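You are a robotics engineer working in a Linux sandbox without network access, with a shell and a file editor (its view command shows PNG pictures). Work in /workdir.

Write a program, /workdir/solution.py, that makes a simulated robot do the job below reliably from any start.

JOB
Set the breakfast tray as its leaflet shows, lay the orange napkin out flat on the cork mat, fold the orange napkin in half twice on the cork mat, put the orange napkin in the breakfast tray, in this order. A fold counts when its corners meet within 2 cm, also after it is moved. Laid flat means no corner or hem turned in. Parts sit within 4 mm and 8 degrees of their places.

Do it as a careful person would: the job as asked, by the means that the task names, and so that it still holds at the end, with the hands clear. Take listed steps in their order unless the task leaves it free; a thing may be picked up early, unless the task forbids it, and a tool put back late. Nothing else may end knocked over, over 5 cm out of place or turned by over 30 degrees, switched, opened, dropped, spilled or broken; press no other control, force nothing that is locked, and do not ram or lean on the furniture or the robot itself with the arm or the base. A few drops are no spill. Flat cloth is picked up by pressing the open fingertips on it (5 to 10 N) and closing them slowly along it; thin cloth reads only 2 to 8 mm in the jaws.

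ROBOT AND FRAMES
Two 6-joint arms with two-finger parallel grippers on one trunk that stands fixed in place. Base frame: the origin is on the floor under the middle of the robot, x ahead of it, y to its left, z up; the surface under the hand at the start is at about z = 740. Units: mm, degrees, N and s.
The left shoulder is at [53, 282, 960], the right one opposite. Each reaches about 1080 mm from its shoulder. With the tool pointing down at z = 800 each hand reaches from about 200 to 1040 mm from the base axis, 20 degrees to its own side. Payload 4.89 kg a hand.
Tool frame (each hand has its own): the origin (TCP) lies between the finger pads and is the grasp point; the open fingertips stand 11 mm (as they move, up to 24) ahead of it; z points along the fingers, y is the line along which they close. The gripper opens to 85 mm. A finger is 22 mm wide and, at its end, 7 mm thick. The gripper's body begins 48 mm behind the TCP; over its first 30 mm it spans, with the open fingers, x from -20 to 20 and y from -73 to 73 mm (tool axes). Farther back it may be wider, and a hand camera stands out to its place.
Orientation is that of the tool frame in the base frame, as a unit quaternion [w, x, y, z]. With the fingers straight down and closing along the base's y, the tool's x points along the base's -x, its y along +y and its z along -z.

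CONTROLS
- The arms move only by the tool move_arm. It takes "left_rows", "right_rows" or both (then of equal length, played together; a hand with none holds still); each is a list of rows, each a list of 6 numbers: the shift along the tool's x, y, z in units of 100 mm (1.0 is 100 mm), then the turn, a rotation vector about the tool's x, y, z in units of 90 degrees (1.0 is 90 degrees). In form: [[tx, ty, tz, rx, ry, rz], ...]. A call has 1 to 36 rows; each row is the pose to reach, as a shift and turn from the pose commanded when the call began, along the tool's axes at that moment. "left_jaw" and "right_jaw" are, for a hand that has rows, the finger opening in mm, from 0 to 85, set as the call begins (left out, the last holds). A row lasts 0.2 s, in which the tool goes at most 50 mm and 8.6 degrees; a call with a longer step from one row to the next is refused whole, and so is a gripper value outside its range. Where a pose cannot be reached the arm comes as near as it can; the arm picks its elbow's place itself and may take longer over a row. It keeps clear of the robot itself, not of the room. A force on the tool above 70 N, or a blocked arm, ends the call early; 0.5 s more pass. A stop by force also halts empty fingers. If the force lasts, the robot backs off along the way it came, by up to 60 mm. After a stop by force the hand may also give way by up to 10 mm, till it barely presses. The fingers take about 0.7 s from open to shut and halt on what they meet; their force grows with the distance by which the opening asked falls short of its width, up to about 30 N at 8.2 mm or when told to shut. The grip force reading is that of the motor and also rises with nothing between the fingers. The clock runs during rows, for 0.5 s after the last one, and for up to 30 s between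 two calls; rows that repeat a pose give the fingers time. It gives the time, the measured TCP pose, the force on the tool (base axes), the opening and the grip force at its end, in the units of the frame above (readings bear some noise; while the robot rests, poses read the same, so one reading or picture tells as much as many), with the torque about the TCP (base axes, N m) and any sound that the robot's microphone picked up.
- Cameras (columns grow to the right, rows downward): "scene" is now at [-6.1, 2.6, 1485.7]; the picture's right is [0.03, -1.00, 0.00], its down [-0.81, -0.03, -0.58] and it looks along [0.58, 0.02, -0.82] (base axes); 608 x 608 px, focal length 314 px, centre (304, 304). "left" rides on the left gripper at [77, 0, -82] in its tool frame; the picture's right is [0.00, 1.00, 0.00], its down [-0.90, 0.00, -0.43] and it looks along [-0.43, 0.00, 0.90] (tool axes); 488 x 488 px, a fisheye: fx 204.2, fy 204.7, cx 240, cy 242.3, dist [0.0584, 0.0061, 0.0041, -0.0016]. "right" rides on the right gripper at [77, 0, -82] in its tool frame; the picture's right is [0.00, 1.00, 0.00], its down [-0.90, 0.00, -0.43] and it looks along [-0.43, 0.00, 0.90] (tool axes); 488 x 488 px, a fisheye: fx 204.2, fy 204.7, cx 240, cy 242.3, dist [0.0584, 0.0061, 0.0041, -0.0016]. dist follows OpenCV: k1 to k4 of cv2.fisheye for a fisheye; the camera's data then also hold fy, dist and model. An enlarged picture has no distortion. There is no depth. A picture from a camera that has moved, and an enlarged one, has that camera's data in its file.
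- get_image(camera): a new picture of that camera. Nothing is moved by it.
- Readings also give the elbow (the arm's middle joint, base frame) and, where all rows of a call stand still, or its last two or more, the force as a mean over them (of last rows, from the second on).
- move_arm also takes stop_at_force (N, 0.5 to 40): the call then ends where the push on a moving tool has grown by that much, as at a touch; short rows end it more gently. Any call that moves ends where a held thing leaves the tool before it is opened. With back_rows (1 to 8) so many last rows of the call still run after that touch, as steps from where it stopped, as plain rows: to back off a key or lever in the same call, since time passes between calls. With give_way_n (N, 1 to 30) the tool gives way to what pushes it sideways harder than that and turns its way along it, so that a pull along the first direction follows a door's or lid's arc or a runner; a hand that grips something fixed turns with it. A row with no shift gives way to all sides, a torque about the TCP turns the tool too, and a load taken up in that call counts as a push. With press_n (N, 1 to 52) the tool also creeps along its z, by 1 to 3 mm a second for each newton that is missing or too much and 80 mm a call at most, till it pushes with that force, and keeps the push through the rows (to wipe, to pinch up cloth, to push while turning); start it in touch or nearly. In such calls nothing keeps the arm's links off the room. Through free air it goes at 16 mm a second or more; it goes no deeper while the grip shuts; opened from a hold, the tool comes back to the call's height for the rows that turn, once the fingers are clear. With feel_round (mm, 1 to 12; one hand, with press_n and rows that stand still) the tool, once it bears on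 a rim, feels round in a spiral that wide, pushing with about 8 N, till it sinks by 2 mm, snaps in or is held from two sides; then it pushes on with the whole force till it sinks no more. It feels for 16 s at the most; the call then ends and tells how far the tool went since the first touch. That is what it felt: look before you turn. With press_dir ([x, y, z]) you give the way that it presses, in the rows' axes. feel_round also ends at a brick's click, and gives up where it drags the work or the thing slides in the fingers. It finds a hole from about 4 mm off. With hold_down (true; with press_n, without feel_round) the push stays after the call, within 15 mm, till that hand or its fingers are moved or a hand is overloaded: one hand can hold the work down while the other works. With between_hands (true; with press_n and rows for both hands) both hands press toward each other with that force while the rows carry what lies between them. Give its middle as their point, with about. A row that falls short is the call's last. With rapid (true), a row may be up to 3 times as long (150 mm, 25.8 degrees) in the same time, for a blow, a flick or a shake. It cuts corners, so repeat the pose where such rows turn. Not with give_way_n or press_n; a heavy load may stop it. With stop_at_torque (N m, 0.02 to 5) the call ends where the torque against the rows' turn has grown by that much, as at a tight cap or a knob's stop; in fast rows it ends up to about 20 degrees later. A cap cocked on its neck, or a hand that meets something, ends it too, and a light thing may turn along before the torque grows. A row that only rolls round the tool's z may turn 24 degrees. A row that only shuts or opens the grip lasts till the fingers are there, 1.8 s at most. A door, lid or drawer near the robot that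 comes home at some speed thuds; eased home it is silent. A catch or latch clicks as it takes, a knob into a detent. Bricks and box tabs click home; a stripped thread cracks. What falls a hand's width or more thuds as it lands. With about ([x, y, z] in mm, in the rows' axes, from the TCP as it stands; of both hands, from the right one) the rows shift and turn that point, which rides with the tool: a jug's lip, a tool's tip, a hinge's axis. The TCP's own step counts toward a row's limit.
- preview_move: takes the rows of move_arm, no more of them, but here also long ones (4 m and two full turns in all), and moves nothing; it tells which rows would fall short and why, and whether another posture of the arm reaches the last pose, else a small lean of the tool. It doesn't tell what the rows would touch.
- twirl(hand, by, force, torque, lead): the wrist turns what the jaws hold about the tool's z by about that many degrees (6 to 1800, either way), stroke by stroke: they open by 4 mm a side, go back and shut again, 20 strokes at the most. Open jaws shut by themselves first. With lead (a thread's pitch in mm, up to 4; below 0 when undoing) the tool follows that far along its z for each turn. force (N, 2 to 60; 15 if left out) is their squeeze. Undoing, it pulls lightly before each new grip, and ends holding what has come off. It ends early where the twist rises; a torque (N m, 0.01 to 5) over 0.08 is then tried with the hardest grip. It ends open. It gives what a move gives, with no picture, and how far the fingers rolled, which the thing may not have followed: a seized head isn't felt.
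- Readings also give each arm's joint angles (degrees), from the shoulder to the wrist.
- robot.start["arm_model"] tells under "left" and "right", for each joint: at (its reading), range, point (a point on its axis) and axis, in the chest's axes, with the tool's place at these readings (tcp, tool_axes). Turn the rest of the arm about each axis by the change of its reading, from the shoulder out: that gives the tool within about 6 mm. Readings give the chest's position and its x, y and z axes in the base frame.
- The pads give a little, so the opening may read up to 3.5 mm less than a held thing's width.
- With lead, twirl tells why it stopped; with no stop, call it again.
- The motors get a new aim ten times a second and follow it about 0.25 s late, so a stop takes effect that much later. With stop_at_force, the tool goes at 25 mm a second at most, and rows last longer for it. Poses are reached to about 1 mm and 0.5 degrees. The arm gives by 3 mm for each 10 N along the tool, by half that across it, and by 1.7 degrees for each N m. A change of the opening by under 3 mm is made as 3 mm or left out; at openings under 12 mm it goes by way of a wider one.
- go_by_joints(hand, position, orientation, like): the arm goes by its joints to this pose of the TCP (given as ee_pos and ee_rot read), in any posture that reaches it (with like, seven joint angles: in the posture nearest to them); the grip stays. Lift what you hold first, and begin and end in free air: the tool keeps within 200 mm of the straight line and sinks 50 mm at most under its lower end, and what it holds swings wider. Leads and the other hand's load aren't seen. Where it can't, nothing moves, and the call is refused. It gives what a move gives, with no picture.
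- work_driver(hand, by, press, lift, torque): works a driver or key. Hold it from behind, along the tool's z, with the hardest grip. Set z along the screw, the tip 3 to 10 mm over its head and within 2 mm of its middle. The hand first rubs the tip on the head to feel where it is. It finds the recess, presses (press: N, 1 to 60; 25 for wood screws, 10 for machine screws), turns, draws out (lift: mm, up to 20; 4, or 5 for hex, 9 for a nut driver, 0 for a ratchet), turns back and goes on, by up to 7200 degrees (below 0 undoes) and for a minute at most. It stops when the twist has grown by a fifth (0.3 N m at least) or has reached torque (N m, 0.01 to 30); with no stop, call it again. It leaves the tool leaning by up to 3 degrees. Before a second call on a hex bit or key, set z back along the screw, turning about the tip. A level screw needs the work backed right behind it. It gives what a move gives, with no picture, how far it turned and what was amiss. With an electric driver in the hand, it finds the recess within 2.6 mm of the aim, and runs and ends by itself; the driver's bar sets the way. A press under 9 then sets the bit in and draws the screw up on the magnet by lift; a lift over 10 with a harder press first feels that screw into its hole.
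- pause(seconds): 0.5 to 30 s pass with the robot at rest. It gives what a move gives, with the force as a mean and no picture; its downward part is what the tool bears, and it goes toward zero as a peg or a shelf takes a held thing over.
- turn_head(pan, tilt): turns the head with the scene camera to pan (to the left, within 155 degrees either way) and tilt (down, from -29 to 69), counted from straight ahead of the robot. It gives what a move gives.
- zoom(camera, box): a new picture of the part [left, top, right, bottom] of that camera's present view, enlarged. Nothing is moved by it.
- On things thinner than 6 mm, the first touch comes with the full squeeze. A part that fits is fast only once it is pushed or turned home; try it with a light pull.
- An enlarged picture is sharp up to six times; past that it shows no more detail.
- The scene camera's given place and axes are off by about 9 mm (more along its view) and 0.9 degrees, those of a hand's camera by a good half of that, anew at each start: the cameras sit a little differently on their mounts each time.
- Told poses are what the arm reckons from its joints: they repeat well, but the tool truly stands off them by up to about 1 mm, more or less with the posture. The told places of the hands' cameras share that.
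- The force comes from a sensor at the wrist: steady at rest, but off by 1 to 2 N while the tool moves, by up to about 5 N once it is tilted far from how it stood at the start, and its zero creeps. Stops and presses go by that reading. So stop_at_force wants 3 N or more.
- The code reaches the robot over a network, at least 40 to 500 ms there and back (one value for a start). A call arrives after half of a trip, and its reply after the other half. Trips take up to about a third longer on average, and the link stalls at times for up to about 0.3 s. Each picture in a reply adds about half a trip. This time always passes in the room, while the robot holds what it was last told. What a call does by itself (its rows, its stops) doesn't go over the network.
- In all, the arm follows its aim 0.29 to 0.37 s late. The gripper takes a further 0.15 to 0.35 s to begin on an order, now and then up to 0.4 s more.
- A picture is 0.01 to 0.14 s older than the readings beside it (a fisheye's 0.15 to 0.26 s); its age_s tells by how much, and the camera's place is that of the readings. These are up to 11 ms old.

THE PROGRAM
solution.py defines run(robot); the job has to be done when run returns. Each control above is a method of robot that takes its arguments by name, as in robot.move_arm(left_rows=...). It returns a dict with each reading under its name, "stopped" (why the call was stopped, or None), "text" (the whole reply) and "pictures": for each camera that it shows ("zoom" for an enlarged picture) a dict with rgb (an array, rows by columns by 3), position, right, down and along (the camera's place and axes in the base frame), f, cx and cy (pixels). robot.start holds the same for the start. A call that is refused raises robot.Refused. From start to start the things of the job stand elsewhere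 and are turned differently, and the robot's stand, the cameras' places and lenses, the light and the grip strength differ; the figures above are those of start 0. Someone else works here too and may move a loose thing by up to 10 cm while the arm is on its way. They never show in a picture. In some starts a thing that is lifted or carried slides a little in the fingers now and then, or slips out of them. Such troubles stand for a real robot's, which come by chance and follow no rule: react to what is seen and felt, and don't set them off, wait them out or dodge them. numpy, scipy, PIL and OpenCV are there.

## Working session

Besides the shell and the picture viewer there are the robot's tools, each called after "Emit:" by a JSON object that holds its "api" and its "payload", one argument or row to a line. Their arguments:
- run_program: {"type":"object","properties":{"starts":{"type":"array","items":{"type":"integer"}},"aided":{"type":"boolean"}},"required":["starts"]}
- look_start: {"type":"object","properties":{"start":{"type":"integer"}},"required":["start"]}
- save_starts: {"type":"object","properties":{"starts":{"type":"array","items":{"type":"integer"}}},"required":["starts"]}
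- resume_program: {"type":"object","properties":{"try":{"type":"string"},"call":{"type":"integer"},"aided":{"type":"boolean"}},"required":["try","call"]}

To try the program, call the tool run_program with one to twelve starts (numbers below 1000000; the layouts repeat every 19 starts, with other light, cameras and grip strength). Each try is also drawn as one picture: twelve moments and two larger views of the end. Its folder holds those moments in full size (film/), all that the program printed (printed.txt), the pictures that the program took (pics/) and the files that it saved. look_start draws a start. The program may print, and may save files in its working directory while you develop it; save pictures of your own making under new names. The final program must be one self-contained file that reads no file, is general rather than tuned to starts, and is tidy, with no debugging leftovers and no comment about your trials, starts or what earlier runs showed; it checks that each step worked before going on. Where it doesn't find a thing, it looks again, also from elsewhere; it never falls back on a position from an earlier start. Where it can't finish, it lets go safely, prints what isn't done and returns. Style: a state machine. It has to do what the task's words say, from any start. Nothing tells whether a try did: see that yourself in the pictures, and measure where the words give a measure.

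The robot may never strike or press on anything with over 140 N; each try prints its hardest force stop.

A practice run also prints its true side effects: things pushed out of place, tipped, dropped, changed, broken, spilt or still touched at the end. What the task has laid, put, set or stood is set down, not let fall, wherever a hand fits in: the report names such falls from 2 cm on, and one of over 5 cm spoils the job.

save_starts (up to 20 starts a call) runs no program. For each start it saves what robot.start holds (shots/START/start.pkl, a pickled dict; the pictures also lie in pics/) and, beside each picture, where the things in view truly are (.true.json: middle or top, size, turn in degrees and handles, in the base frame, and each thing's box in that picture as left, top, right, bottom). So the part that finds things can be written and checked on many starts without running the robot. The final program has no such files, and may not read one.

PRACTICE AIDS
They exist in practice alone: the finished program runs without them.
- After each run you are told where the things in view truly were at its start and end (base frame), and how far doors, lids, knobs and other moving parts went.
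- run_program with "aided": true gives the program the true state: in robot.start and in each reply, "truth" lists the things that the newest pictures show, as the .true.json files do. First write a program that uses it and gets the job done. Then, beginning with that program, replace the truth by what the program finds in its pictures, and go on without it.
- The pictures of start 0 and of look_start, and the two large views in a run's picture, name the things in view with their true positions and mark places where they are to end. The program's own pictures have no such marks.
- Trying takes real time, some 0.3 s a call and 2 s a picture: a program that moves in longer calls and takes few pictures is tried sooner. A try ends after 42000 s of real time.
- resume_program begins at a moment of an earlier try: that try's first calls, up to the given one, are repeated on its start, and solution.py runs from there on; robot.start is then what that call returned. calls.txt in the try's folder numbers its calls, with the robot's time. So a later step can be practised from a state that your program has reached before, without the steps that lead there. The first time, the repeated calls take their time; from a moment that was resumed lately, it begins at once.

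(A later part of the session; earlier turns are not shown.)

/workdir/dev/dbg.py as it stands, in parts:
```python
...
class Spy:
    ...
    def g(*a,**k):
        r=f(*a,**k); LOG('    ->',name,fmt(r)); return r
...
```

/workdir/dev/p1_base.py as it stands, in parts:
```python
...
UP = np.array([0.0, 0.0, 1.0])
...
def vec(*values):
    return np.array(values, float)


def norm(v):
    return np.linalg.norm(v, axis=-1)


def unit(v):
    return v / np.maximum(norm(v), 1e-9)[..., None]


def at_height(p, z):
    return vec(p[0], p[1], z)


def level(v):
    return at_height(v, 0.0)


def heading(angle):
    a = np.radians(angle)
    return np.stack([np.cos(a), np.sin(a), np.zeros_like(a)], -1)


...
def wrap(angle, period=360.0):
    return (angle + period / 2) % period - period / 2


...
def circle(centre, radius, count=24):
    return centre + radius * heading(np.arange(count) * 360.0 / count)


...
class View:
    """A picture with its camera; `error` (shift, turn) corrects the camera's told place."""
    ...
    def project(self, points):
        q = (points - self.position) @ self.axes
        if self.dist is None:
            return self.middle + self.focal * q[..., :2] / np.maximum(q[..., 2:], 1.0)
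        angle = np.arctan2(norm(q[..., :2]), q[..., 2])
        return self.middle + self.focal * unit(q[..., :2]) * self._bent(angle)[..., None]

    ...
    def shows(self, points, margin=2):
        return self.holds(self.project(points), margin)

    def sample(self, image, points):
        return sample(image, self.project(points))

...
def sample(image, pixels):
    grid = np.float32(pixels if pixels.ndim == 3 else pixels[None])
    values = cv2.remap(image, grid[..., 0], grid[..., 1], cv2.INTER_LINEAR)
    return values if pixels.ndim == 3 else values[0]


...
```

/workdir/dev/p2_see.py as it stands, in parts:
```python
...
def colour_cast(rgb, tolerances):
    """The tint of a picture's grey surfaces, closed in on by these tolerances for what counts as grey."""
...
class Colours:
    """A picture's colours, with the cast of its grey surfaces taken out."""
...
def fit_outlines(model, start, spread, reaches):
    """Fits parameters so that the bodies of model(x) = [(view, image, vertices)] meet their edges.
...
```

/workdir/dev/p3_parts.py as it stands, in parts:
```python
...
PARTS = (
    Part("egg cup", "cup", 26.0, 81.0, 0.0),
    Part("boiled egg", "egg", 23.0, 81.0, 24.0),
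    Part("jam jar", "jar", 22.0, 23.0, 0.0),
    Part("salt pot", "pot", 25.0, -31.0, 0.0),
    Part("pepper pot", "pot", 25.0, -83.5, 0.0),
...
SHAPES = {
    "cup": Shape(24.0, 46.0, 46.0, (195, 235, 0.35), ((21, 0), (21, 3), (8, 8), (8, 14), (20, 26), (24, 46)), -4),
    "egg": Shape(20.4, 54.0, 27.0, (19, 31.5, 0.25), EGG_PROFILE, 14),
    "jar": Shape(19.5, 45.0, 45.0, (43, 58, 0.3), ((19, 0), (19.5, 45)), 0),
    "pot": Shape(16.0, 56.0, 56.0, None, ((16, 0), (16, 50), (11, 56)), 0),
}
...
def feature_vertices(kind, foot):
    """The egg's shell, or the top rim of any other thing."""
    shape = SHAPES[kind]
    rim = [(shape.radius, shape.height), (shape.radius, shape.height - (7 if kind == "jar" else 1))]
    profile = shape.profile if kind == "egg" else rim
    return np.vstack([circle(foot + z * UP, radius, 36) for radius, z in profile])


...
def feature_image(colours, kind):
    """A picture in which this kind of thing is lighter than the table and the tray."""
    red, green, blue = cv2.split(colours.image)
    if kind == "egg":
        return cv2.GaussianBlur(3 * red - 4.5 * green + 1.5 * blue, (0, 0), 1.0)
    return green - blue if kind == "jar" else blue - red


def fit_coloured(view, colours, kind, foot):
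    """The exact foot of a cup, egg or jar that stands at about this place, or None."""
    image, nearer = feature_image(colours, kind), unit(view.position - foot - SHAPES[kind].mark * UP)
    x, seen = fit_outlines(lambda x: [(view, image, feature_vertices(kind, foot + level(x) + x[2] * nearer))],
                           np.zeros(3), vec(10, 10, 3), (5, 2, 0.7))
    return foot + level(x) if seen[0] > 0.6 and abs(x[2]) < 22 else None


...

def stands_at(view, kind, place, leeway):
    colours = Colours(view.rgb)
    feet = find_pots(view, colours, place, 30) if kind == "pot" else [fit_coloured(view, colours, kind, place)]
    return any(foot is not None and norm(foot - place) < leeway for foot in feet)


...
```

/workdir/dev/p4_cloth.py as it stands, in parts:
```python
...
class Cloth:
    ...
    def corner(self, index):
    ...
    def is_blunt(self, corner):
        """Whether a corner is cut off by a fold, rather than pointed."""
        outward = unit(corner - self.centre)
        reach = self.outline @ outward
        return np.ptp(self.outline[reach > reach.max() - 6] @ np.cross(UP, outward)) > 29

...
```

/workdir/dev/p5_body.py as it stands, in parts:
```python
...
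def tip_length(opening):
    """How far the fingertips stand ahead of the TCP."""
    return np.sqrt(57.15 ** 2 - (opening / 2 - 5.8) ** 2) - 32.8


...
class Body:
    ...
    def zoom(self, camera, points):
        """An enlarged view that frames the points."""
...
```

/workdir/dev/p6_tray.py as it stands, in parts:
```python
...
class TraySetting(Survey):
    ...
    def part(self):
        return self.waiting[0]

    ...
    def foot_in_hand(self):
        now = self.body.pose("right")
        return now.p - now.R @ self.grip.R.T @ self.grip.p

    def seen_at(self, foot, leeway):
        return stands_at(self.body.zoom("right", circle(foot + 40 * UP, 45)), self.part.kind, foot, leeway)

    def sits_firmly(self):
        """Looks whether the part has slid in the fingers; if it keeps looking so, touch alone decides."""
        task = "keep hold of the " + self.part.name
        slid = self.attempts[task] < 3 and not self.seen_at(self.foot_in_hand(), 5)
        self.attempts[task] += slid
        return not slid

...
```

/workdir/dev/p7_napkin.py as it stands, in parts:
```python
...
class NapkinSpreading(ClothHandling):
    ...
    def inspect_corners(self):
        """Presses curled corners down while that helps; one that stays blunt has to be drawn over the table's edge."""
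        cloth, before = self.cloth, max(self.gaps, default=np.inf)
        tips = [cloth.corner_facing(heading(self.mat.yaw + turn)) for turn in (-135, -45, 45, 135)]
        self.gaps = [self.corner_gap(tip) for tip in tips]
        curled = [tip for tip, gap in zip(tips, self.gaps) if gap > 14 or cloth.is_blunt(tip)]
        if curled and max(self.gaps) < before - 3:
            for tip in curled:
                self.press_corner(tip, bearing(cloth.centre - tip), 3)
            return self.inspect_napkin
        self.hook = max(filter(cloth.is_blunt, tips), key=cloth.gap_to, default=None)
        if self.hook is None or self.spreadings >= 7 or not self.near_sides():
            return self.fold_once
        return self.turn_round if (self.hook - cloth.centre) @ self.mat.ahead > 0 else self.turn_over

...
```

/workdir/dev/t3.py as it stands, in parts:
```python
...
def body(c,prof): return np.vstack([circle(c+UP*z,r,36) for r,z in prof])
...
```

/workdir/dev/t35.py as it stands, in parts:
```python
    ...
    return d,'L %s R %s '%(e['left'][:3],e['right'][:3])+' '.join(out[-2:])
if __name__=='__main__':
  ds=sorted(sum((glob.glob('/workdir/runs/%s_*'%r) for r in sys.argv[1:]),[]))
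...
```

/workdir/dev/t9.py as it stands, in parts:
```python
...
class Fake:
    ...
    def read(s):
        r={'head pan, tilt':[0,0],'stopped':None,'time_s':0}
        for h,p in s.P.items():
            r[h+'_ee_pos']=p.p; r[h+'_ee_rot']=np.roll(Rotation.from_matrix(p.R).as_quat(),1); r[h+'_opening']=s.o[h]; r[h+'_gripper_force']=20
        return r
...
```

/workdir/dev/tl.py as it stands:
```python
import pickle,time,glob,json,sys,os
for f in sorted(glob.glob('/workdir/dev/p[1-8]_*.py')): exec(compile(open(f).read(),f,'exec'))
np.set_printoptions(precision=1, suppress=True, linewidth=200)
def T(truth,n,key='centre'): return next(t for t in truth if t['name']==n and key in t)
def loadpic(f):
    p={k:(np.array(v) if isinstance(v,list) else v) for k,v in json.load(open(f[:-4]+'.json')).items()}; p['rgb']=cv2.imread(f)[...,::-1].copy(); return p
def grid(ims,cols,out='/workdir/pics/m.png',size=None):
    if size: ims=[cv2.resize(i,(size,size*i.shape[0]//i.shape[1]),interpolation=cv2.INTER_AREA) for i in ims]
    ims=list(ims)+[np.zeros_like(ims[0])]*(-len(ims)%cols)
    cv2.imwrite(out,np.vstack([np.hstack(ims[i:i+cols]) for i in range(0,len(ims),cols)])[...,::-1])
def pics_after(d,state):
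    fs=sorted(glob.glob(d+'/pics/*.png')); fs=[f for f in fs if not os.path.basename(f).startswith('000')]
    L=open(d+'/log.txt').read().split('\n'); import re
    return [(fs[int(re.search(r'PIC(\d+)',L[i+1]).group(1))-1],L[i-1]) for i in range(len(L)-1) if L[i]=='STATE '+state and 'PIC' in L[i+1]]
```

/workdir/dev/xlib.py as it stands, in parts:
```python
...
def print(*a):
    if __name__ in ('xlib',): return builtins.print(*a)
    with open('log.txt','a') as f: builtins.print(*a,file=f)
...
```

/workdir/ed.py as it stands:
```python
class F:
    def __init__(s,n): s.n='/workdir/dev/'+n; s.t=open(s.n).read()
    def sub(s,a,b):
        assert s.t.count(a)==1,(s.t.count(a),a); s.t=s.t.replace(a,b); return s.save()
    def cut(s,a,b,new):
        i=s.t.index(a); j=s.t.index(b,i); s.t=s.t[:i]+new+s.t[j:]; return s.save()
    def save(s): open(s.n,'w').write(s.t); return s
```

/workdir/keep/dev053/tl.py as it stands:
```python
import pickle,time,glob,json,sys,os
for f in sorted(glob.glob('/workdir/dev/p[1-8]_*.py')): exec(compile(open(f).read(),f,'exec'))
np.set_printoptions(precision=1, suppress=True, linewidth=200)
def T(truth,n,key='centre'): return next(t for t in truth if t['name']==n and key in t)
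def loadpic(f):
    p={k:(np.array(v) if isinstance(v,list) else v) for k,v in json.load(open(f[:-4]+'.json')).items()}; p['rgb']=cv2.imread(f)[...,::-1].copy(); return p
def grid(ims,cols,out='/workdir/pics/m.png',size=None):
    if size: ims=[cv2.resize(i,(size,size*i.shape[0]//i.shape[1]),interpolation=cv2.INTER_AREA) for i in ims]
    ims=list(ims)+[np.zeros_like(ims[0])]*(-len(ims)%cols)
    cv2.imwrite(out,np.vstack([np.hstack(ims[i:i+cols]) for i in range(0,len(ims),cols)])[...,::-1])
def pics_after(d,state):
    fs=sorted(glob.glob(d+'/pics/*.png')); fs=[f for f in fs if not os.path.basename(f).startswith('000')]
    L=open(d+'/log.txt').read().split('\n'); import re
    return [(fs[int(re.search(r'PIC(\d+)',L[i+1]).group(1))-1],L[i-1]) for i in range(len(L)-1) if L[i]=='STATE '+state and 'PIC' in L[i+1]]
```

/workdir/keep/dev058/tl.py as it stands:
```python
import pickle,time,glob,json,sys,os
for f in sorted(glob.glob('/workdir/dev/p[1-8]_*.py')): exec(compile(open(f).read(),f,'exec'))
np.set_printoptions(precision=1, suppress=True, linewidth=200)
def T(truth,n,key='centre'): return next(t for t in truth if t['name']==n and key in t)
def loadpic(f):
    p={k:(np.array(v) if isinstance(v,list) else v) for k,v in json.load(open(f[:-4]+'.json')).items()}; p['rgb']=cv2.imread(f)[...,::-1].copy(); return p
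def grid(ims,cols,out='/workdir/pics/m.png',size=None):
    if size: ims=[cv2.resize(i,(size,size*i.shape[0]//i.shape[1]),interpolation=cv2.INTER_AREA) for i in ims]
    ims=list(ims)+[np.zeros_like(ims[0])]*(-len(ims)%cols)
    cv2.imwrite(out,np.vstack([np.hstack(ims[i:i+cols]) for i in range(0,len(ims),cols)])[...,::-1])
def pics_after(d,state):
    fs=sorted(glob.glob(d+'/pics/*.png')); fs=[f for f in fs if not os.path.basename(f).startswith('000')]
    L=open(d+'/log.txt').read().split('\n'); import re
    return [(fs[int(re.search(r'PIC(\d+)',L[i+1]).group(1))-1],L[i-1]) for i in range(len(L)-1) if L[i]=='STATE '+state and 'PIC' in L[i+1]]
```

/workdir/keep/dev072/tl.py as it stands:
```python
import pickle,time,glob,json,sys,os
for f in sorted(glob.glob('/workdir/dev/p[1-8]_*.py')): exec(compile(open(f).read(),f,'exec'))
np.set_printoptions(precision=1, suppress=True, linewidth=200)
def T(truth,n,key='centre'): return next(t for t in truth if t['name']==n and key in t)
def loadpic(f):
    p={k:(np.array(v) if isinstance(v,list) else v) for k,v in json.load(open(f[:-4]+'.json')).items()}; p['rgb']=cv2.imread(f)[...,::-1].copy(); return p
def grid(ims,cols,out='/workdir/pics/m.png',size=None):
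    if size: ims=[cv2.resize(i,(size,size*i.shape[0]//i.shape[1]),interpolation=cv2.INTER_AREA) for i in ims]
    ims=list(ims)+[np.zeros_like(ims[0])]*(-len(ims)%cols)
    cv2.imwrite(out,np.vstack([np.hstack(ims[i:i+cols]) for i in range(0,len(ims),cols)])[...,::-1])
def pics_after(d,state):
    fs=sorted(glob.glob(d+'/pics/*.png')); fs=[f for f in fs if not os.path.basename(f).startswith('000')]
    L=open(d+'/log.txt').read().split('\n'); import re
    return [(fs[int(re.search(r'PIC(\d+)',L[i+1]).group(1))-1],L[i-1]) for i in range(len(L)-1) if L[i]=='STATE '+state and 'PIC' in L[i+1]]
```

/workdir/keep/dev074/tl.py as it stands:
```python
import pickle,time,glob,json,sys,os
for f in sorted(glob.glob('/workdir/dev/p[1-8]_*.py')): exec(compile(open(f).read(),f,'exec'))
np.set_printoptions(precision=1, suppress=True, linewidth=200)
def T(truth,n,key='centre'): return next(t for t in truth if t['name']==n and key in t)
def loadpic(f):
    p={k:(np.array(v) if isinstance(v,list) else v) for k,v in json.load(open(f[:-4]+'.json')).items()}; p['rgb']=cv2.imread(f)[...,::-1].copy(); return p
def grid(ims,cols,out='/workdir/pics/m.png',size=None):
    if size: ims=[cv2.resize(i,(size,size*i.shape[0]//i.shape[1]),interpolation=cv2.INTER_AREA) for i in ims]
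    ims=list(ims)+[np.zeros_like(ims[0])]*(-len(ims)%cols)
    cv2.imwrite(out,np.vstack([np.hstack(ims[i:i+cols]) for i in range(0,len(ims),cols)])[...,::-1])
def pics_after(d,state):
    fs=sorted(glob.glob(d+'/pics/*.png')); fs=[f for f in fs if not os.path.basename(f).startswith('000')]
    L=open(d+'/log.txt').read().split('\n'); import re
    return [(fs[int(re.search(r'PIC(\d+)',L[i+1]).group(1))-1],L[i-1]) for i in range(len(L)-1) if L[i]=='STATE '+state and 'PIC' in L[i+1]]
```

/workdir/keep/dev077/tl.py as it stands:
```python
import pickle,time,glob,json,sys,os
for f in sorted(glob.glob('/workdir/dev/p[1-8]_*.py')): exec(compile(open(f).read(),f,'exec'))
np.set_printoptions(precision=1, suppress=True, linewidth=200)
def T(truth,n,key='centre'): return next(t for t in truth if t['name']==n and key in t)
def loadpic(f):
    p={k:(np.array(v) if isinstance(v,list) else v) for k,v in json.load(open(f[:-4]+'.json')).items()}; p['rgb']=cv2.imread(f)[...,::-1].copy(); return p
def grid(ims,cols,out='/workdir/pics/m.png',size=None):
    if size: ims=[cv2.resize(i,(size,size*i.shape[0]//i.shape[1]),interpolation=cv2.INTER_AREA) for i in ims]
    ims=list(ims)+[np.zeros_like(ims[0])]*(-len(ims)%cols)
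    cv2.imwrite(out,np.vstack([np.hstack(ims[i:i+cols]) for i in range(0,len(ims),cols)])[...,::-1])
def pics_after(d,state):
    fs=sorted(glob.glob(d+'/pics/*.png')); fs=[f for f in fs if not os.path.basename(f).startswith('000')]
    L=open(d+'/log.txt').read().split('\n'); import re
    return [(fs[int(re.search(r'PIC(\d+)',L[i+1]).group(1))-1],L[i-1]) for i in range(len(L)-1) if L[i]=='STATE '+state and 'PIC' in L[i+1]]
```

View /workdir/pics/m.png

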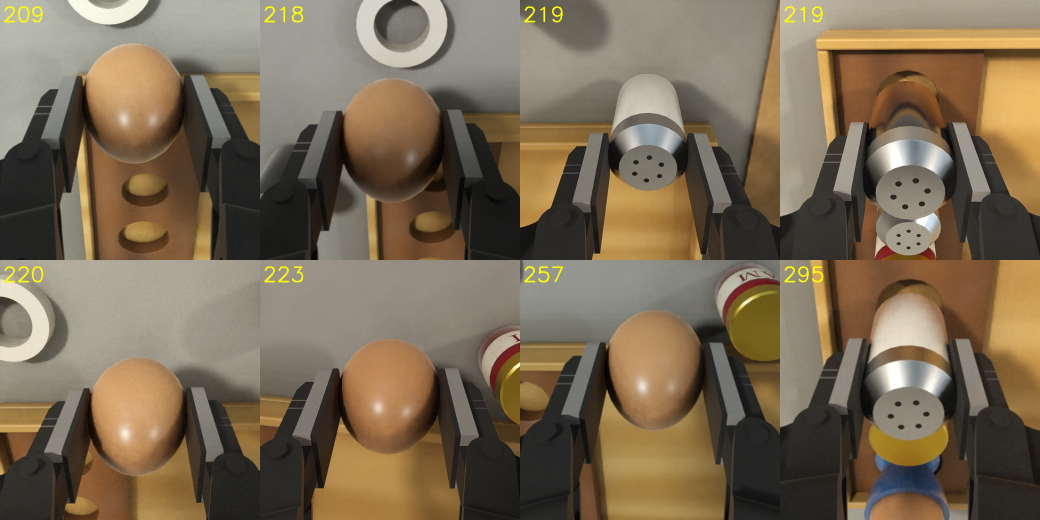

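```bash
cd /workdir; cat > dev/t41.py <<'E'
exec(open('/workdir/dev/tl.py').read())
import re
for d in sorted(glob.glob('/workdir/runs/078_*')):
    fs=sorted(glob.glob(d+'/pics/*.png')); fs=[f for f in fs if not os.path.basename(f).startswith('000')]
    L=open(d+'/log.txt').read().split('\n'); err=pickle.load(open(d+'/cal.pkl','rb'))[0]['right']
    cast=colour_cast(cv2.blur(loadpic([f for f in fs if 'right' in f][0])['rgb'],(3,3)),(0.3,0.22,0.22))
    st='';o=[];part=0
    for i,l in enumerate(L):
        if l.startswith('STATE'):
            if st=='check_part' and l.split()[1]=='choose_part': part+=1
            st=l.split()[1]
        if part>4: break
        m=re.search(r'PIC(\d+)',l)
        if m and st=='carry_part' and 'refine_slab' not in L[i+1] and part<3:
            p=loadpic(fs[int(m.group(1))-1]); p['rgb']=p['rgb']/cast; v=View(p,err); kind=PARTS[part].kind
            tcp=vec(*eval(re.search(r'r (\[.*?\])',[x for x in L[:i] if 'move_arm' in x][-1]).group(1)))
            foot=tcp-(PARTS[part].tips+tip_length(2*SHAPES[kind].radius))*UP
            image=feature_image(Colours(v.rgb),kind); nearer=unit(v.position-foot-SHAPES[kind].mark*UP)
            x,seen=fit_outlines(lambda x:[(v,image,feature_vertices(kind,foot+level(x)+x[2]*nearer))],np.zeros(3),vec(10,10,3),(5,2,.7))
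            o.append('%s %.1f/%.0f/%.2f'%(kind[0],norm(x[:2]),x[2],seen[0]))
    print(d[-3:],' '.join(o))
E
python3 dev/t41.py
```

```text
209 c 0.6/-2/0.98 c 1.1/-2/0.97 c 1.0/-2/0.98 e 0.9/-2/0.51 e 0.5/0/0.67 e 0.6/-0/0.73 e 1.1/1/0.76 j 1.0/2/0.80 j 0.9/-4/0.71 j 0.6/-4/0.70
211 c 0.8/-2/0.99 c 1.0/-2/1.00 c 0.9/-2/1.00 e 0.7/0/0.58 e 0.8/-0/0.73 e 0.8/1/0.71 j 1.2/2/0.83 j 1.2/2/0.84 j 1.1/1/0.86
212 c 0.4/-3/1.00 c 0.3/-3/0.99 c 0.3/-3/0.98 e 0.1/-0/0.72 e 0.3/-3/0.72 e 0.3/-2/0.71 j 0.9/3/0.81 j 0.8/3/0.85 j 0.6/3/0.85
218 c 0.7/-1/0.89 c 1.0/-2/0.94 c 0.8/-1/0.91 e 1.3/-0/0.49 e 0.6/1/0.68 e 1.0/1/0.73 e 0.8/2/0.76 j 1.0/2/0.83 j 0.6/3/0.82 j 0.6/2/0.83
219 c 3.7/-4/0.99 c 3.6/-5/1.00 c 3.3/-5/0.98 e 1.2/0/0.71 e 1.5/0/0.74 e 1.0/1/0.75 j 0.7/3/0.83 j 1.1/3/0.85 j 1.0/3/0.83
220 c 0.5/-0/0.93 c 0.7/-2/0.98 c 0.7/1/0.79 e 0.5/-0/0.58 e 1.5/-2/0.70 e 0.7/-2/0.77 e 1.3/-1/0.71 j 0.2/3/0.85 j 0.2/3/0.88 j 0.4/3/0.88
223 c 2.3/-2/1.00 c 2.2/-2/1.00 c 2.1/-3/1.00 e 1.3/-1/0.61 e 0.5/-1/0.65 e 0.5/-1/0.75 e 0.1/-0/0.70 j 0.7/2/0.81 j 0.5/2/0.84 j 0.4/2/0.85
224 c 0.7/-2/0.94 c 0.8/-2/1.00 c 0.6/-2/1.00 e 0.8/1/0.60 e 0.6/0/0.74 e 0.3/1/0.71 j 0.7/1/0.82 j 0.8/1/0.82 j 0.6/1/0.85
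238 c 1.7/-0/1.00 c 1.4/1/1.00 c 1.7/0/1.00 e 0.3/0/0.60 e 0.3/0/0.71 e 0.7/1/0.70 j 0.9/2/0.83 j 1.0/1/0.84 j 0.6/2/0.81
257 c 2.6/-2/1.00 c 2.6/-2/0.99 c 2.5/-2/0.99 e 1.2/-1/0.58 e 0.3/-0/0.74 e 0.2/-0/0.70 e 0.3/0/0.76 j 1.0/4/0.81 j 0.4/3/0.84 j 0.7/3/0.83
276 c 1.6/-1/1.00 c 1.7/-1/0.99 c 1.7/-1/0.99 e 1.3/-1/0.62 e 0.8/-1/0.65 e 1.4/0/0.66 j 0.4/2/0.83 j 0.8/3/0.82 j 0.7/2/0.83
295 c 2.4/-1/0.97 c 2.1/-1/1.00 c 3.1/-1/0.94 e 0.4/0/0.69 e 0.5/0/0.73 e 0.7/1/0.72 j 1.2/3/0.85 j 1.1/3/0.87 j 1.7/4/0.86
```

```bash
cd /workdir; python3 - <<'E'
from ed import F
f=F('p3_parts.py')
f.sub('''def fit_coloured(view, colours, kind, foot):
    """The exact foot of a cup, egg or jar that stands at about this place, or None."""''','''def fit_coloured(view, colours, kind, foot, share=0.6):
    """The exact foot of a cup, egg or jar at about this place, or None unless such a share of its outline shows."""''')
f.sub('seen[0] > 0.6 and','seen[0] > share and')
f.sub('def stands_at(view, kind, place, leeway):','def stands_at(view, kind, place, leeway, share):')
f.sub('[fit_coloured(view, colours, kind, place)]','[fit_coloured(view, colours, kind, place, share)]')
f=F('p6_tray.py')
f.sub('''    def seen_at(self, foot, leeway):
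        return stands_at(self.body.zoom("right", circle(foot + 40 * UP, 45)), self.part.kind, foot, leeway)''','''    def seen_at(self, foot, leeway, share=0.6):
        return stands_at(self.body.zoom("right", circle(foot + 40 * UP, 45)), self.part.kind, foot, leeway, share)''')
f.sub('self.seen_at(self.foot_in_hand(), 5)','self.seen_at(self.foot_in_hand(), 5, 0.4 if self.part.kind == "egg" else 0.6)')
f=F('p7_napkin.py')
f.sub('''        self.hook = max(filter(cloth.is_blunt, tips), key=cloth.gap_to, default=None)
''','''        hooks = [tip for tip, gap in zip(tips, self.gaps) if gap > 22 or cloth.is_blunt(tip)]
        self.hook = max(hooks, key=cloth.gap_to, default=None)
''')
E
cat > dev/t42.py <<'E'
exec(open('/workdir/dev/tl.py').read())
def load():
    R=[]
    for d in sorted(glob.glob('/workdir/runs/078_*')):
        if not os.path.exists(d+'/corner.pkl'): continue
        for r in pickle.load(open(d+'/corner.pkl','rb')):
            r['start']=d[-3:]; C=np.array(r['truth'])+vec(.0,.0,.0); r['gap']=norm(C[:,None]-C).max()
            Q=np.array([heading(r['out']-45),heading(r['out']+45),UP]); r['loc']=(C-r['tip'])@Q.T; r['Q']=Q
            for k,v in r['views'].items():
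                w=View.__new__(View); w.__dict__=v; r['views'][k]=w
            R.append(r)
    return R
if __name__=='__main__':
    R=load(); ims=[]
    for r in R:
        if r['tag']!='folded': print(r['start'],r['tag'][0],'%2.0f'%r['gap'],' '.join('(%d %d %d)'%tuple(p) for p in r['loc'][np.argsort(r['loc'][:,2])]),end='\n' if r['tag']=='served' else ' | ')
    for r in [r for r in R if r['tag']=='pressed' and r['gap']>13.5][:7]:
        for k,v in r['views'].items():
            im=np.uint8(np.clip(v.rgb*1.2,0,255)).copy()
            for p in v.project(np.array(r['truth'])): cv2.circle(im,np.int32(p),5,(0,255,255),2)
            cv2.putText(im,'%s %s %.0f'%(r['start'],k,r['gap']),(5,40),0,1.3,(255,255,0),2); ims.append(im)
    grid(ims,5,size=230)
E
python3 dev/t42.py
```

```text
209 p  6 (-1 -9 1) (1 -10 1) (-1 -5 3) (-3 -11 4) | 209 s 14 (0 -1 1) (-1 -2 2) (-5 -6 3) (-8 -12 4)
209 p  6 (0 -7 1) (0 -9 1) (-1 -4 5) (-1 -9 6) | 209 s 10 (0 -2 1) (-2 -4 2) (-5 -7 7) (-6 -3 7)
209 p  6 (-5 -8 1) (0 -6 2) (-1 -4 2) (-2 -8 4) | 209 s  6 (-3 -7 2) (-1 -7 3) (-1 -2 3) (-5 -3 4)
211 p 12 (-8 -8 1) (-3 -3 1) (-13 -10 2) (-7 -5 3) | 211 s  7 (-6 -3 1) (-11 -7 4) (-5 -3 6) (-6 -3 7)
211 p 14 (-6 -6 1) (-14 -9 1) (-3 -8 9) (-10 -3 10) | 211 s 10 (-3 -7 1) (-6 -8 1) (-7 -3 9) (-6 -4 10)
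212 p 57 (-12 -9 1) (-6 -4 4) (-33 -54 5) (-11 -5 5) | 212 s 54 (-2 -8 1) (-27 -55 6) (-6 -5 6) (-1 -8 7)
218 p 12 (-13 -6 1) (-10 -4 2) (-3 -2 2) (-1 -6 2) | 218 s  5 (-6 -5 1) (-4 -4 2) (-2 -4 3) (-3 -3 4)
218 p 13 (0 -14 1) (-1 -1 1) (-2 -8 1) (-5 -6 3) | 218 s 13 (0 -2 2) (-1 -1 3) (-4 -1 4) (-13 -5 5)
218 p 10 (-4 -5 1) (-4 -3 1) (-3 -6 11) (-4 -3 11) | 218 s 21 (0 0 1) (-1 -1 2) (-10 -14 12) (-9 -14 12)
219 p 17 (-12 -11 1) (-17 -10 1) (-3 -2 5) (-10 -9 5) | 219 s 11 (-6 0 1) (-10 -1 2) (0 -2 2) (-3 -7 4)
220 p  9 (-5 -6 1) (-6 -10 1) (-1 -2 2) (-8 -4 3) | 220 s 10 (-4 -11 1) (-9 -2 2) (-3 -7 2) (-3 -4 3)
220 p  6 (-4 -4 1) (-7 -8 1) (-3 -3 2) (-3 -6 3) | 220 s  6 (0 -3 1) (-3 -7 1) (-2 -2 2) (-5 -5 4)
220 p  9 (-4 -9 1) (-5 -5 1) (-3 0 2) (-3 -8 6) | 220 s  7 (-2 -5 2) (-1 -4 3) (0 0 5) (-6 -2 7)
223 p 34 (-30 -23 0) (-10 -6 1) (0 -10 3) (-5 0 5) | 223 s  9 (-3 -6 0) (-1 -4 2) (-1 0 6) (0 -3 7)
223 p 14 (-11 -10 1) (-7 -3 1) (-16 -9 1) (-3 -5 4) | 223 s  8 (-5 -8 1) (-1 -9 2) (0 -3 3) (-2 -2 6)
223 p 18 (-20 -10 1) (-15 -9 1) (-1 -10 2) (-4 -2 4) | 223 s  9 (-8 -6 0) (-5 -7 1) (-1 -1 3) (-1 -6 3)
224 p 17 (0 -5 1) (-17 -3 1) (-5 -7 9) (-4 -5 9) | 224 s 11 (-11 -4 1) (-1 -6 2) (-8 -5 9) (-5 -6 10)
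224 p 10 (-8 -5 1) (-11 -5 1) (-5 -3 2) (-1 -7 3) | 224 s  4 (-4 -6 1) (-5 -7 2) (-2 -4 2) (-2 -3 3)
224 p 10 (-4 -6 1) (-6 -8 1) (-4 -2 8) (-3 -3 9) | 224 s 10 (-3 -8 1) (-4 -7 2) (-6 -4 9) (-6 -3 10)
257 p 17 (-6 -8 1) (-6 -8 2) (-9 -8 16) (-8 -2 17) | 257 s 19 (-5 -5 2) (-1 0 2) (-8 -13 14) (-7 -12 14)
295 p 11 (-7 -9 3) (-5 -9 4) (-3 -4 5) (-7 -2 11) | 295 s 10 (-1 -5 4) (0 -8 5) (0 -3 6) (-5 -1 11)
```

View /workdir/pics/m.png

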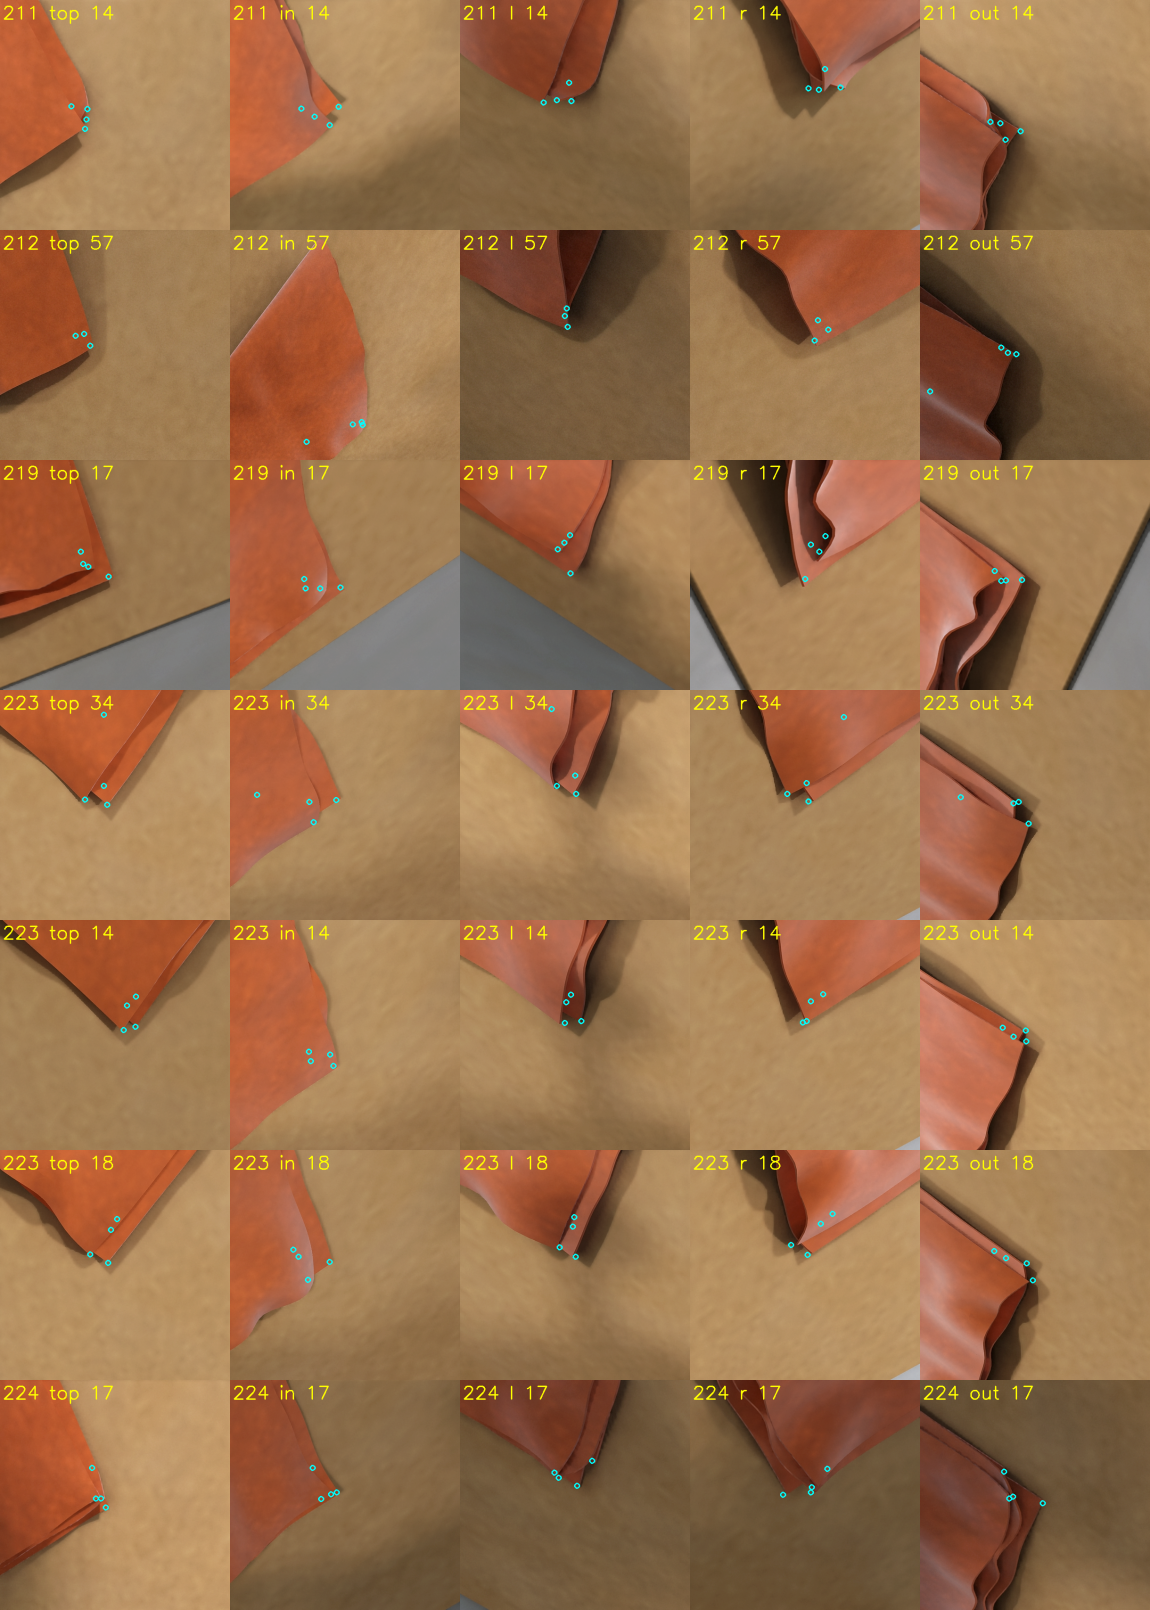

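```bash
cd /workdir; cat > dev/t43.py <<'E'
exec(open('/workdir/dev/t42.py').read().split("if __name__")[0])
R=load(); ims=[]
def rect(r,v):
    a=np.arange(-44,12.1,.25); A,B=np.meshgrid(a,a); P=at_height(r['tip'],(748 if r['tag']=='served' else 745))+A[...,None]*r['Q'][0]+B[...,None]*r['Q'][1]
    return v.sample(np.float32(v.rgb),P)
for r in sorted([r for r in R if r['tag']=='served'],key=lambda r:-r['gap'])[:16]:
    im=rect(r,r['views']['top']); sh=np.log(im.mean(-1)+10); g=np.hypot(*np.gradient(cv2.GaussianBlur(sh,(0,0),2.5)))*4
    im=np.uint8(np.clip(im*1.2,0,255)); g=np.uint8(np.clip(g*3000,0,255))[...,None].repeat(3,2)
    for p in r['loc']: cv2.circle(g,np.int32((p[:2]+44)*4),3,(255,0,0),1)
    cv2.putText(im,'%s %.0f'%(r['start'],r['gap']),(5,20),0,.7,(255,255,0),1); ims+=[im,g]
grid(ims,8,size=180)
E
python3 dev/t43.py
```

```text
(no output)
```

View /workdir/pics/m.png

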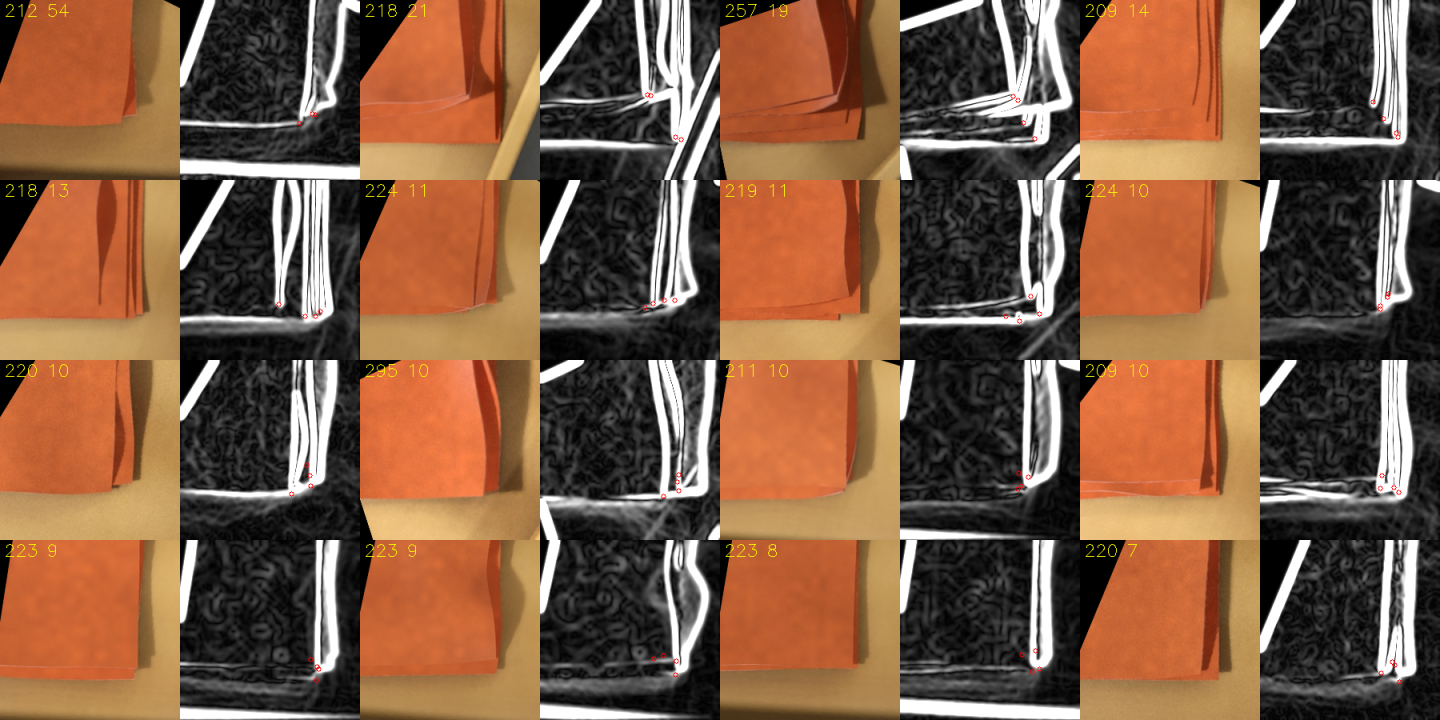

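```bash
cd /workdir; cat > dev/t44.py <<'E'
exec(open('/workdir/dev/t42.py').read().split("if __name__")[0])
import re
R=load(); rows=[]
for s in sorted({r['start'] for r in R}):
    P=[r for r in R if r['start']==s and r['tag']=='pressed']; S=[r for r in R if r['start']==s and r['tag']=='served']
    L=open('/workdir/runs/078_start%s/log.txt'%s).read().split('STATE ')
    V=[x for x in L if x.startswith('serve\n')]
    for p,q,v in zip(P,S,V):
        o=np.argsort(p['loc'][:,2]); d=(q['loc']-p['loc'])[o]; lag=d[2:].mean(0)-d[:2].mean(0)
        rd=re.findall(r'\| r \[(.*?)\] o(\S+) g(\S+)',v); k=[i for i,x in enumerate(rd) if float(x[1])<10]
        print(s,'lag',lag[:2].round(),'ztop %d'%p['loc'][o[-1],2],'read',[(rd[i][1],rd[i][2]) for i in k[1:3]],'z',[rd[i][0].split(',')[2] for i in k[:1]],'turn %.0f'%wrap(q['out']-p['out']),'sides',norm(p['frame']-np.roll(p['frame'],1,0)).round())
E
python3 dev/t44.py; grep -A14 "STATE sweep_end" runs/078_start238/log.txt | grep -v "nap \[" | cut -c1-170 | head -48
```

```text
209 lag [-3. -9.] ztop 4 read [('1.9', '3.3'), ('2.4', '3.3')] z [' 768.5'] turn 68 sides [152. 159. 150. 150.]
209 lag [-4. -4.] ztop 6 read [('1.9', '26.6'), ('1.6', '26.8')] z [' 768.3'] turn 66 sides [151. 157. 151. 150.]
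209 lag [-2.  3.] ztop 4 read [('2.9', '27.1'), ('2.9', '26.4')] z [' 768.6'] turn 82 sides [155. 154. 154. 153.]
211 lag [ 2. -0.] ztop 3 read [('3.4', '8.0'), ('3.4', '8.4')] z [' 768.4'] turn 80 sides [153. 157. 155. 151.]
211 lag [-5.  2.] ztop 10 read [('4.6', '4.9'), ('4.6', '4.9')] z [' 768.6'] turn 87 sides [155. 154. 154. 156.]
212 lag [ 3. -2.] ztop 5 read [('4.4', '7.2'), ('4.4', '6.7')] z [' 769.3'] turn 88 sides [156. 155. 155. 152.]
218 lag [-7.  0.] ztop 2 read [('3.7', '12.2'), ('3.7', '12.0')] z [' 768.9'] turn 90 sides [155. 154. 154. 152.]
218 lag [-2. -2.] ztop 3 read [('2.1', '5.9'), ('2.1', '5.4')] z [' 769.0'] turn 70 sides [154. 156. 151. 152.]
218 lag [-10. -13.] ztop 11 read [('1.6', '41.6'), ('1.2', '41.6')] z [' 769.0'] turn 68 sides [147. 153. 154. 154.]
219 lag [-1. -9.] ztop 5 read [('3.6', '5.8'), ('3.6', '5.8')] z [' 768.8'] turn 45 sides [155. 157. 157. 152.]
220 lag [-3.  1.] ztop 3 read [('3.3', '11.8'), ('2.9', '12.0')] z [' 769.3'] turn 73 sides [154. 158. 155. 151.]
220 lag [-4. -0.] ztop 3 read [('2.9', '7.0'), ('3.3', '8.3')] z [' 769.5'] turn 79 sides [157. 156. 153. 152.]
220 lag [-2.  1.] ztop 6 read [('4.0', '9.2'), ('3.5', '8.7')] z [' 769.6'] turn 84 sides [153. 154. 153. 152.]
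223 lag [-16.  -6.] ztop 5 read [('4.0', '10.6'), ('4.0', '9.8')] z [' 769.2'] turn 85 sides [158. 157. 152. 153.]
223 lag [-3.  2.] ztop 4 read [('4.4', '8.1'), ('4.4', '8.3')] z [' 768.9'] turn 86 sides [156. 157. 156. 151.]
223 lag [-9. -0.] ztop 4 read [('4.0', '9.2'), ('4.0', '8.7')] z [' 769.2'] turn 84 sides [160. 158. 155. 154.]
224 lag [-4.  1.] ztop 9 read [('3.7', '3.4'), ('3.7', '3.3')] z [' 769.2'] turn 73 sides [154. 154. 149. 157.]
224 lag [-4.  3.] ztop 3 read [('2.8', '22.4'), ('2.8', '23.2')] z [' 769.1'] turn 85 sides [152. 155. 154. 155.]
224 lag [-4. -1.] ztop 9 read [('3.9', '4.8'), ('3.9', '5.7')] z [' 769.1'] turn 83 sides [153. 155. 154. 152.]
257 lag [ -2. -13.] ztop 17 read [('1.7', '37.8'), ('1.7', '38.0')] z [' 768.9'] turn 48 sides [148. 155. 152. 153.]
295 lag [-3. -1.] ztop 11 read [('3.9', '9.6'), ('3.5', '9.6')] z [' 768.5'] turn 53 sides [155. 158. 152. 152.]
STATE sweep_end
VARIANT (30.0, 11.0, 4.0)
  [317 634.1s r1561] move_arm r_rows=13 r_jaw=30.0 l_rows=13 l_jaw=30.0 | l [324.8, 132.4, 811.4] o30.4 g0.0 F[0.0, 0.3, 0.2] | r [448.6, -604.8, 1119.8] o30.4 g0.0 F[-0.
  [318 635.3s r1562] move_arm l_rows=2 | l [325.4, 133.2, 772.1] o30.4 g0.0 F[-0.1, 0.2, 0.4]
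  [319 636.7s r1566] move_arm press_n=7.0 l_rows=3 | l [325.8, 133.0, 767.4] o30.7 g1.7 F[-2.3, -0.1, 4.6]
  [320 638.1s r1572] move_arm press_n=7.0 l_rows=3 l_jaw=20.0 | l [330.1, 132.9, 767.7] o20.0 g0.7 F[-3.2, -0.4, 5.4]
  [321 639.4s r1578] move_arm press_n=7.0 l_rows=3 l_jaw=10.0 | l [336.0, 133.4, 768.7] o8.3 g6.9 F[-5.3, 0.1, 13.9]
  [322 641.4s r1587] move_arm l_rows=3 l_jaw=0.0 | l [339.8, 133.6, 769.2] o1.3 g21.2 F[-1.8, 0.9, 0.7]
  [323 643.0s r1594] move_arm l_rows=4 | l [340.8, 133.8, 780.3] o1.3 g21.6 F[-0.7, 0.0, -0.5]
STATE fold_twice
  [324 647.8s r1611] move_arm l_rows=20 | l [591.1, 138.2, 778.3] o1.3 g21.1 F[-0.5, 0.0, 0.3]
--
STATE sweep_end
VARIANT (42.0, 16.5, 1.5)
  [427 888.1s r2449] move_arm r_rows=13 r_jaw=42.0 l_rows=13 l_jaw=42.0 | l [330.2, 133.9, 809.8] o42.1 g0.0 F[-0.2, 0.2, 0.0] | r [448.8, -605.5, 1119.8] o41.6 g0.0 F[-0
  [428 889.2s r2451] move_arm l_rows=2 | l [329.9, 132.9, 770.6] o42.1 g0.0 F[0.0, 0.2, 0.2]
  [429 890.6s r2455] move_arm press_n=7.0 l_rows=3 | l [330.1, 132.7, 765.7] o42.1 g0.6 F[-1.1, 0.8, 4.9]
  [430 892.0s r2461] move_arm press_n=7.0 l_rows=3 l_jaw=28.0 | l [337.2, 132.4, 767.2] o28.9 g1.1 F[-2.9, 0.8, 8.5]
  [431 893.4s r2468] move_arm press_n=7.0 l_rows=3 l_jaw=14.0 | l [344.3, 132.4, 768.2] o11.7 g0.4 F[-2.3, 1.0, 11.0]
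  [432 894.7s r2474] move_arm l_rows=3 l_jaw=0.0 | l [350.8, 132.8, 769.2] o2.3 g7.9 F[-1.4, 1.2, 0.7]
  [433 895.4s r2478] move_arm l_rows=4 | l [352.0, 132.5, 768.6] o2.3 g8.3 F[0.4, 0.4, 0.3]
     TEXT stops so far: 1, the hardest at 87 N
     TEXT stopped in row 1 (left hand): the force on the tool passed its limit at 87 N (the readings are from after the stop); the commanded pose is now the measured one
--
STATE sweep_end
VARIANT (36.0, 14.0, 4.0)
  [554 1187.7s r3221] move_arm r_rows=13 r_jaw=36.0 l_rows=13 l_jaw=36.0 | l [327.7, 136.1, 811.7] o36.4 g0.1 F[-0.3, 0.6, -0.4] | r [448.4, -604.3, 1119.5] o35.9 g0.0 F[
     TEXT stops so far: 1, the hardest at 87 N
  [555 1188.9s r3223] move_arm l_rows=2 | l [328.4, 133.8, 771.1] o36.4 g0.1 F[-0.3, 0.1, 0.0]
     TEXT stops so far: 1, the hardest at 87 N
  [556 1190.2s r3226] move_arm press_n=7.0 l_rows=3 | l [328.6, 134.2, 767.1] o36.4 g0.3 F[-0.5, 1.6, 7.9]
     TEXT stops so far: 1, the hardest at 87 N
  [557 1191.7s r3233] move_arm press_n=7.0 l_rows=3 l_jaw=24.0 | l [333.6, 133.5, 767.5] o24.4 g1.3 F[-4.4, 1.0, 8.0]
     TEXT stops so far: 1, the hardest at 87 N
  [558 1193.7s r3241] move_arm press_n=7.0 l_rows=3 l_jaw=12.0 | l [340.7, 134.6, 769.6] o11.2 g0.1 F[0.8, -0.6, 1.3]
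     TEXT stops so far: 1, the hardest at 87 N
  [559 1195.7s r3251] move_arm l_rows=3 l_jaw=0.0 | l [347.7, 134.1, 770.2] o2.9 g27.7 F[-0.7, 0.2, 12.7]
--
STATE sweep_end
VARIANT (30.0, 11.0, 4.0)
  [818 1815.8s r4838] move_arm r_rows=13 r_jaw=30.0 l_rows=13 l_jaw=30.0 | l [323.4, 136.6, 812.3] o30.4 g0.0 F[-0.7, -0.1, -0.1] | r [448.1, -604.9, 1119.6] o29.6 g0.0 F
     TEXT stops so far: 5, the hardest at 94 N
  [819 1816.9s r4839] move_arm l_rows=2 | l [324.5, 136.3, 771.5] o30.4 g0.1 F[-0.5, 0.1, -0.2]
     TEXT stops so far: 5, the hardest at 94 N
  [820 1818.3s r4841] move_arm press_n=7.0 l_rows=3 | l [325.4, 136.0, 767.4] o30.7 g0.3 F[-0.8, 0.6, 5.4]
     TEXT stops so far: 5, the hardest at 94 N
  [821 1819.7s r4844] move_arm press_n=7.0 l_rows=3 l_jaw=20.0 | l [329.7, 135.7, 767.6] o20.0 g1.2 F[-4.3, 0.2, 6.7]
     TEXT stops so far: 5, the hardest at 94 N
```

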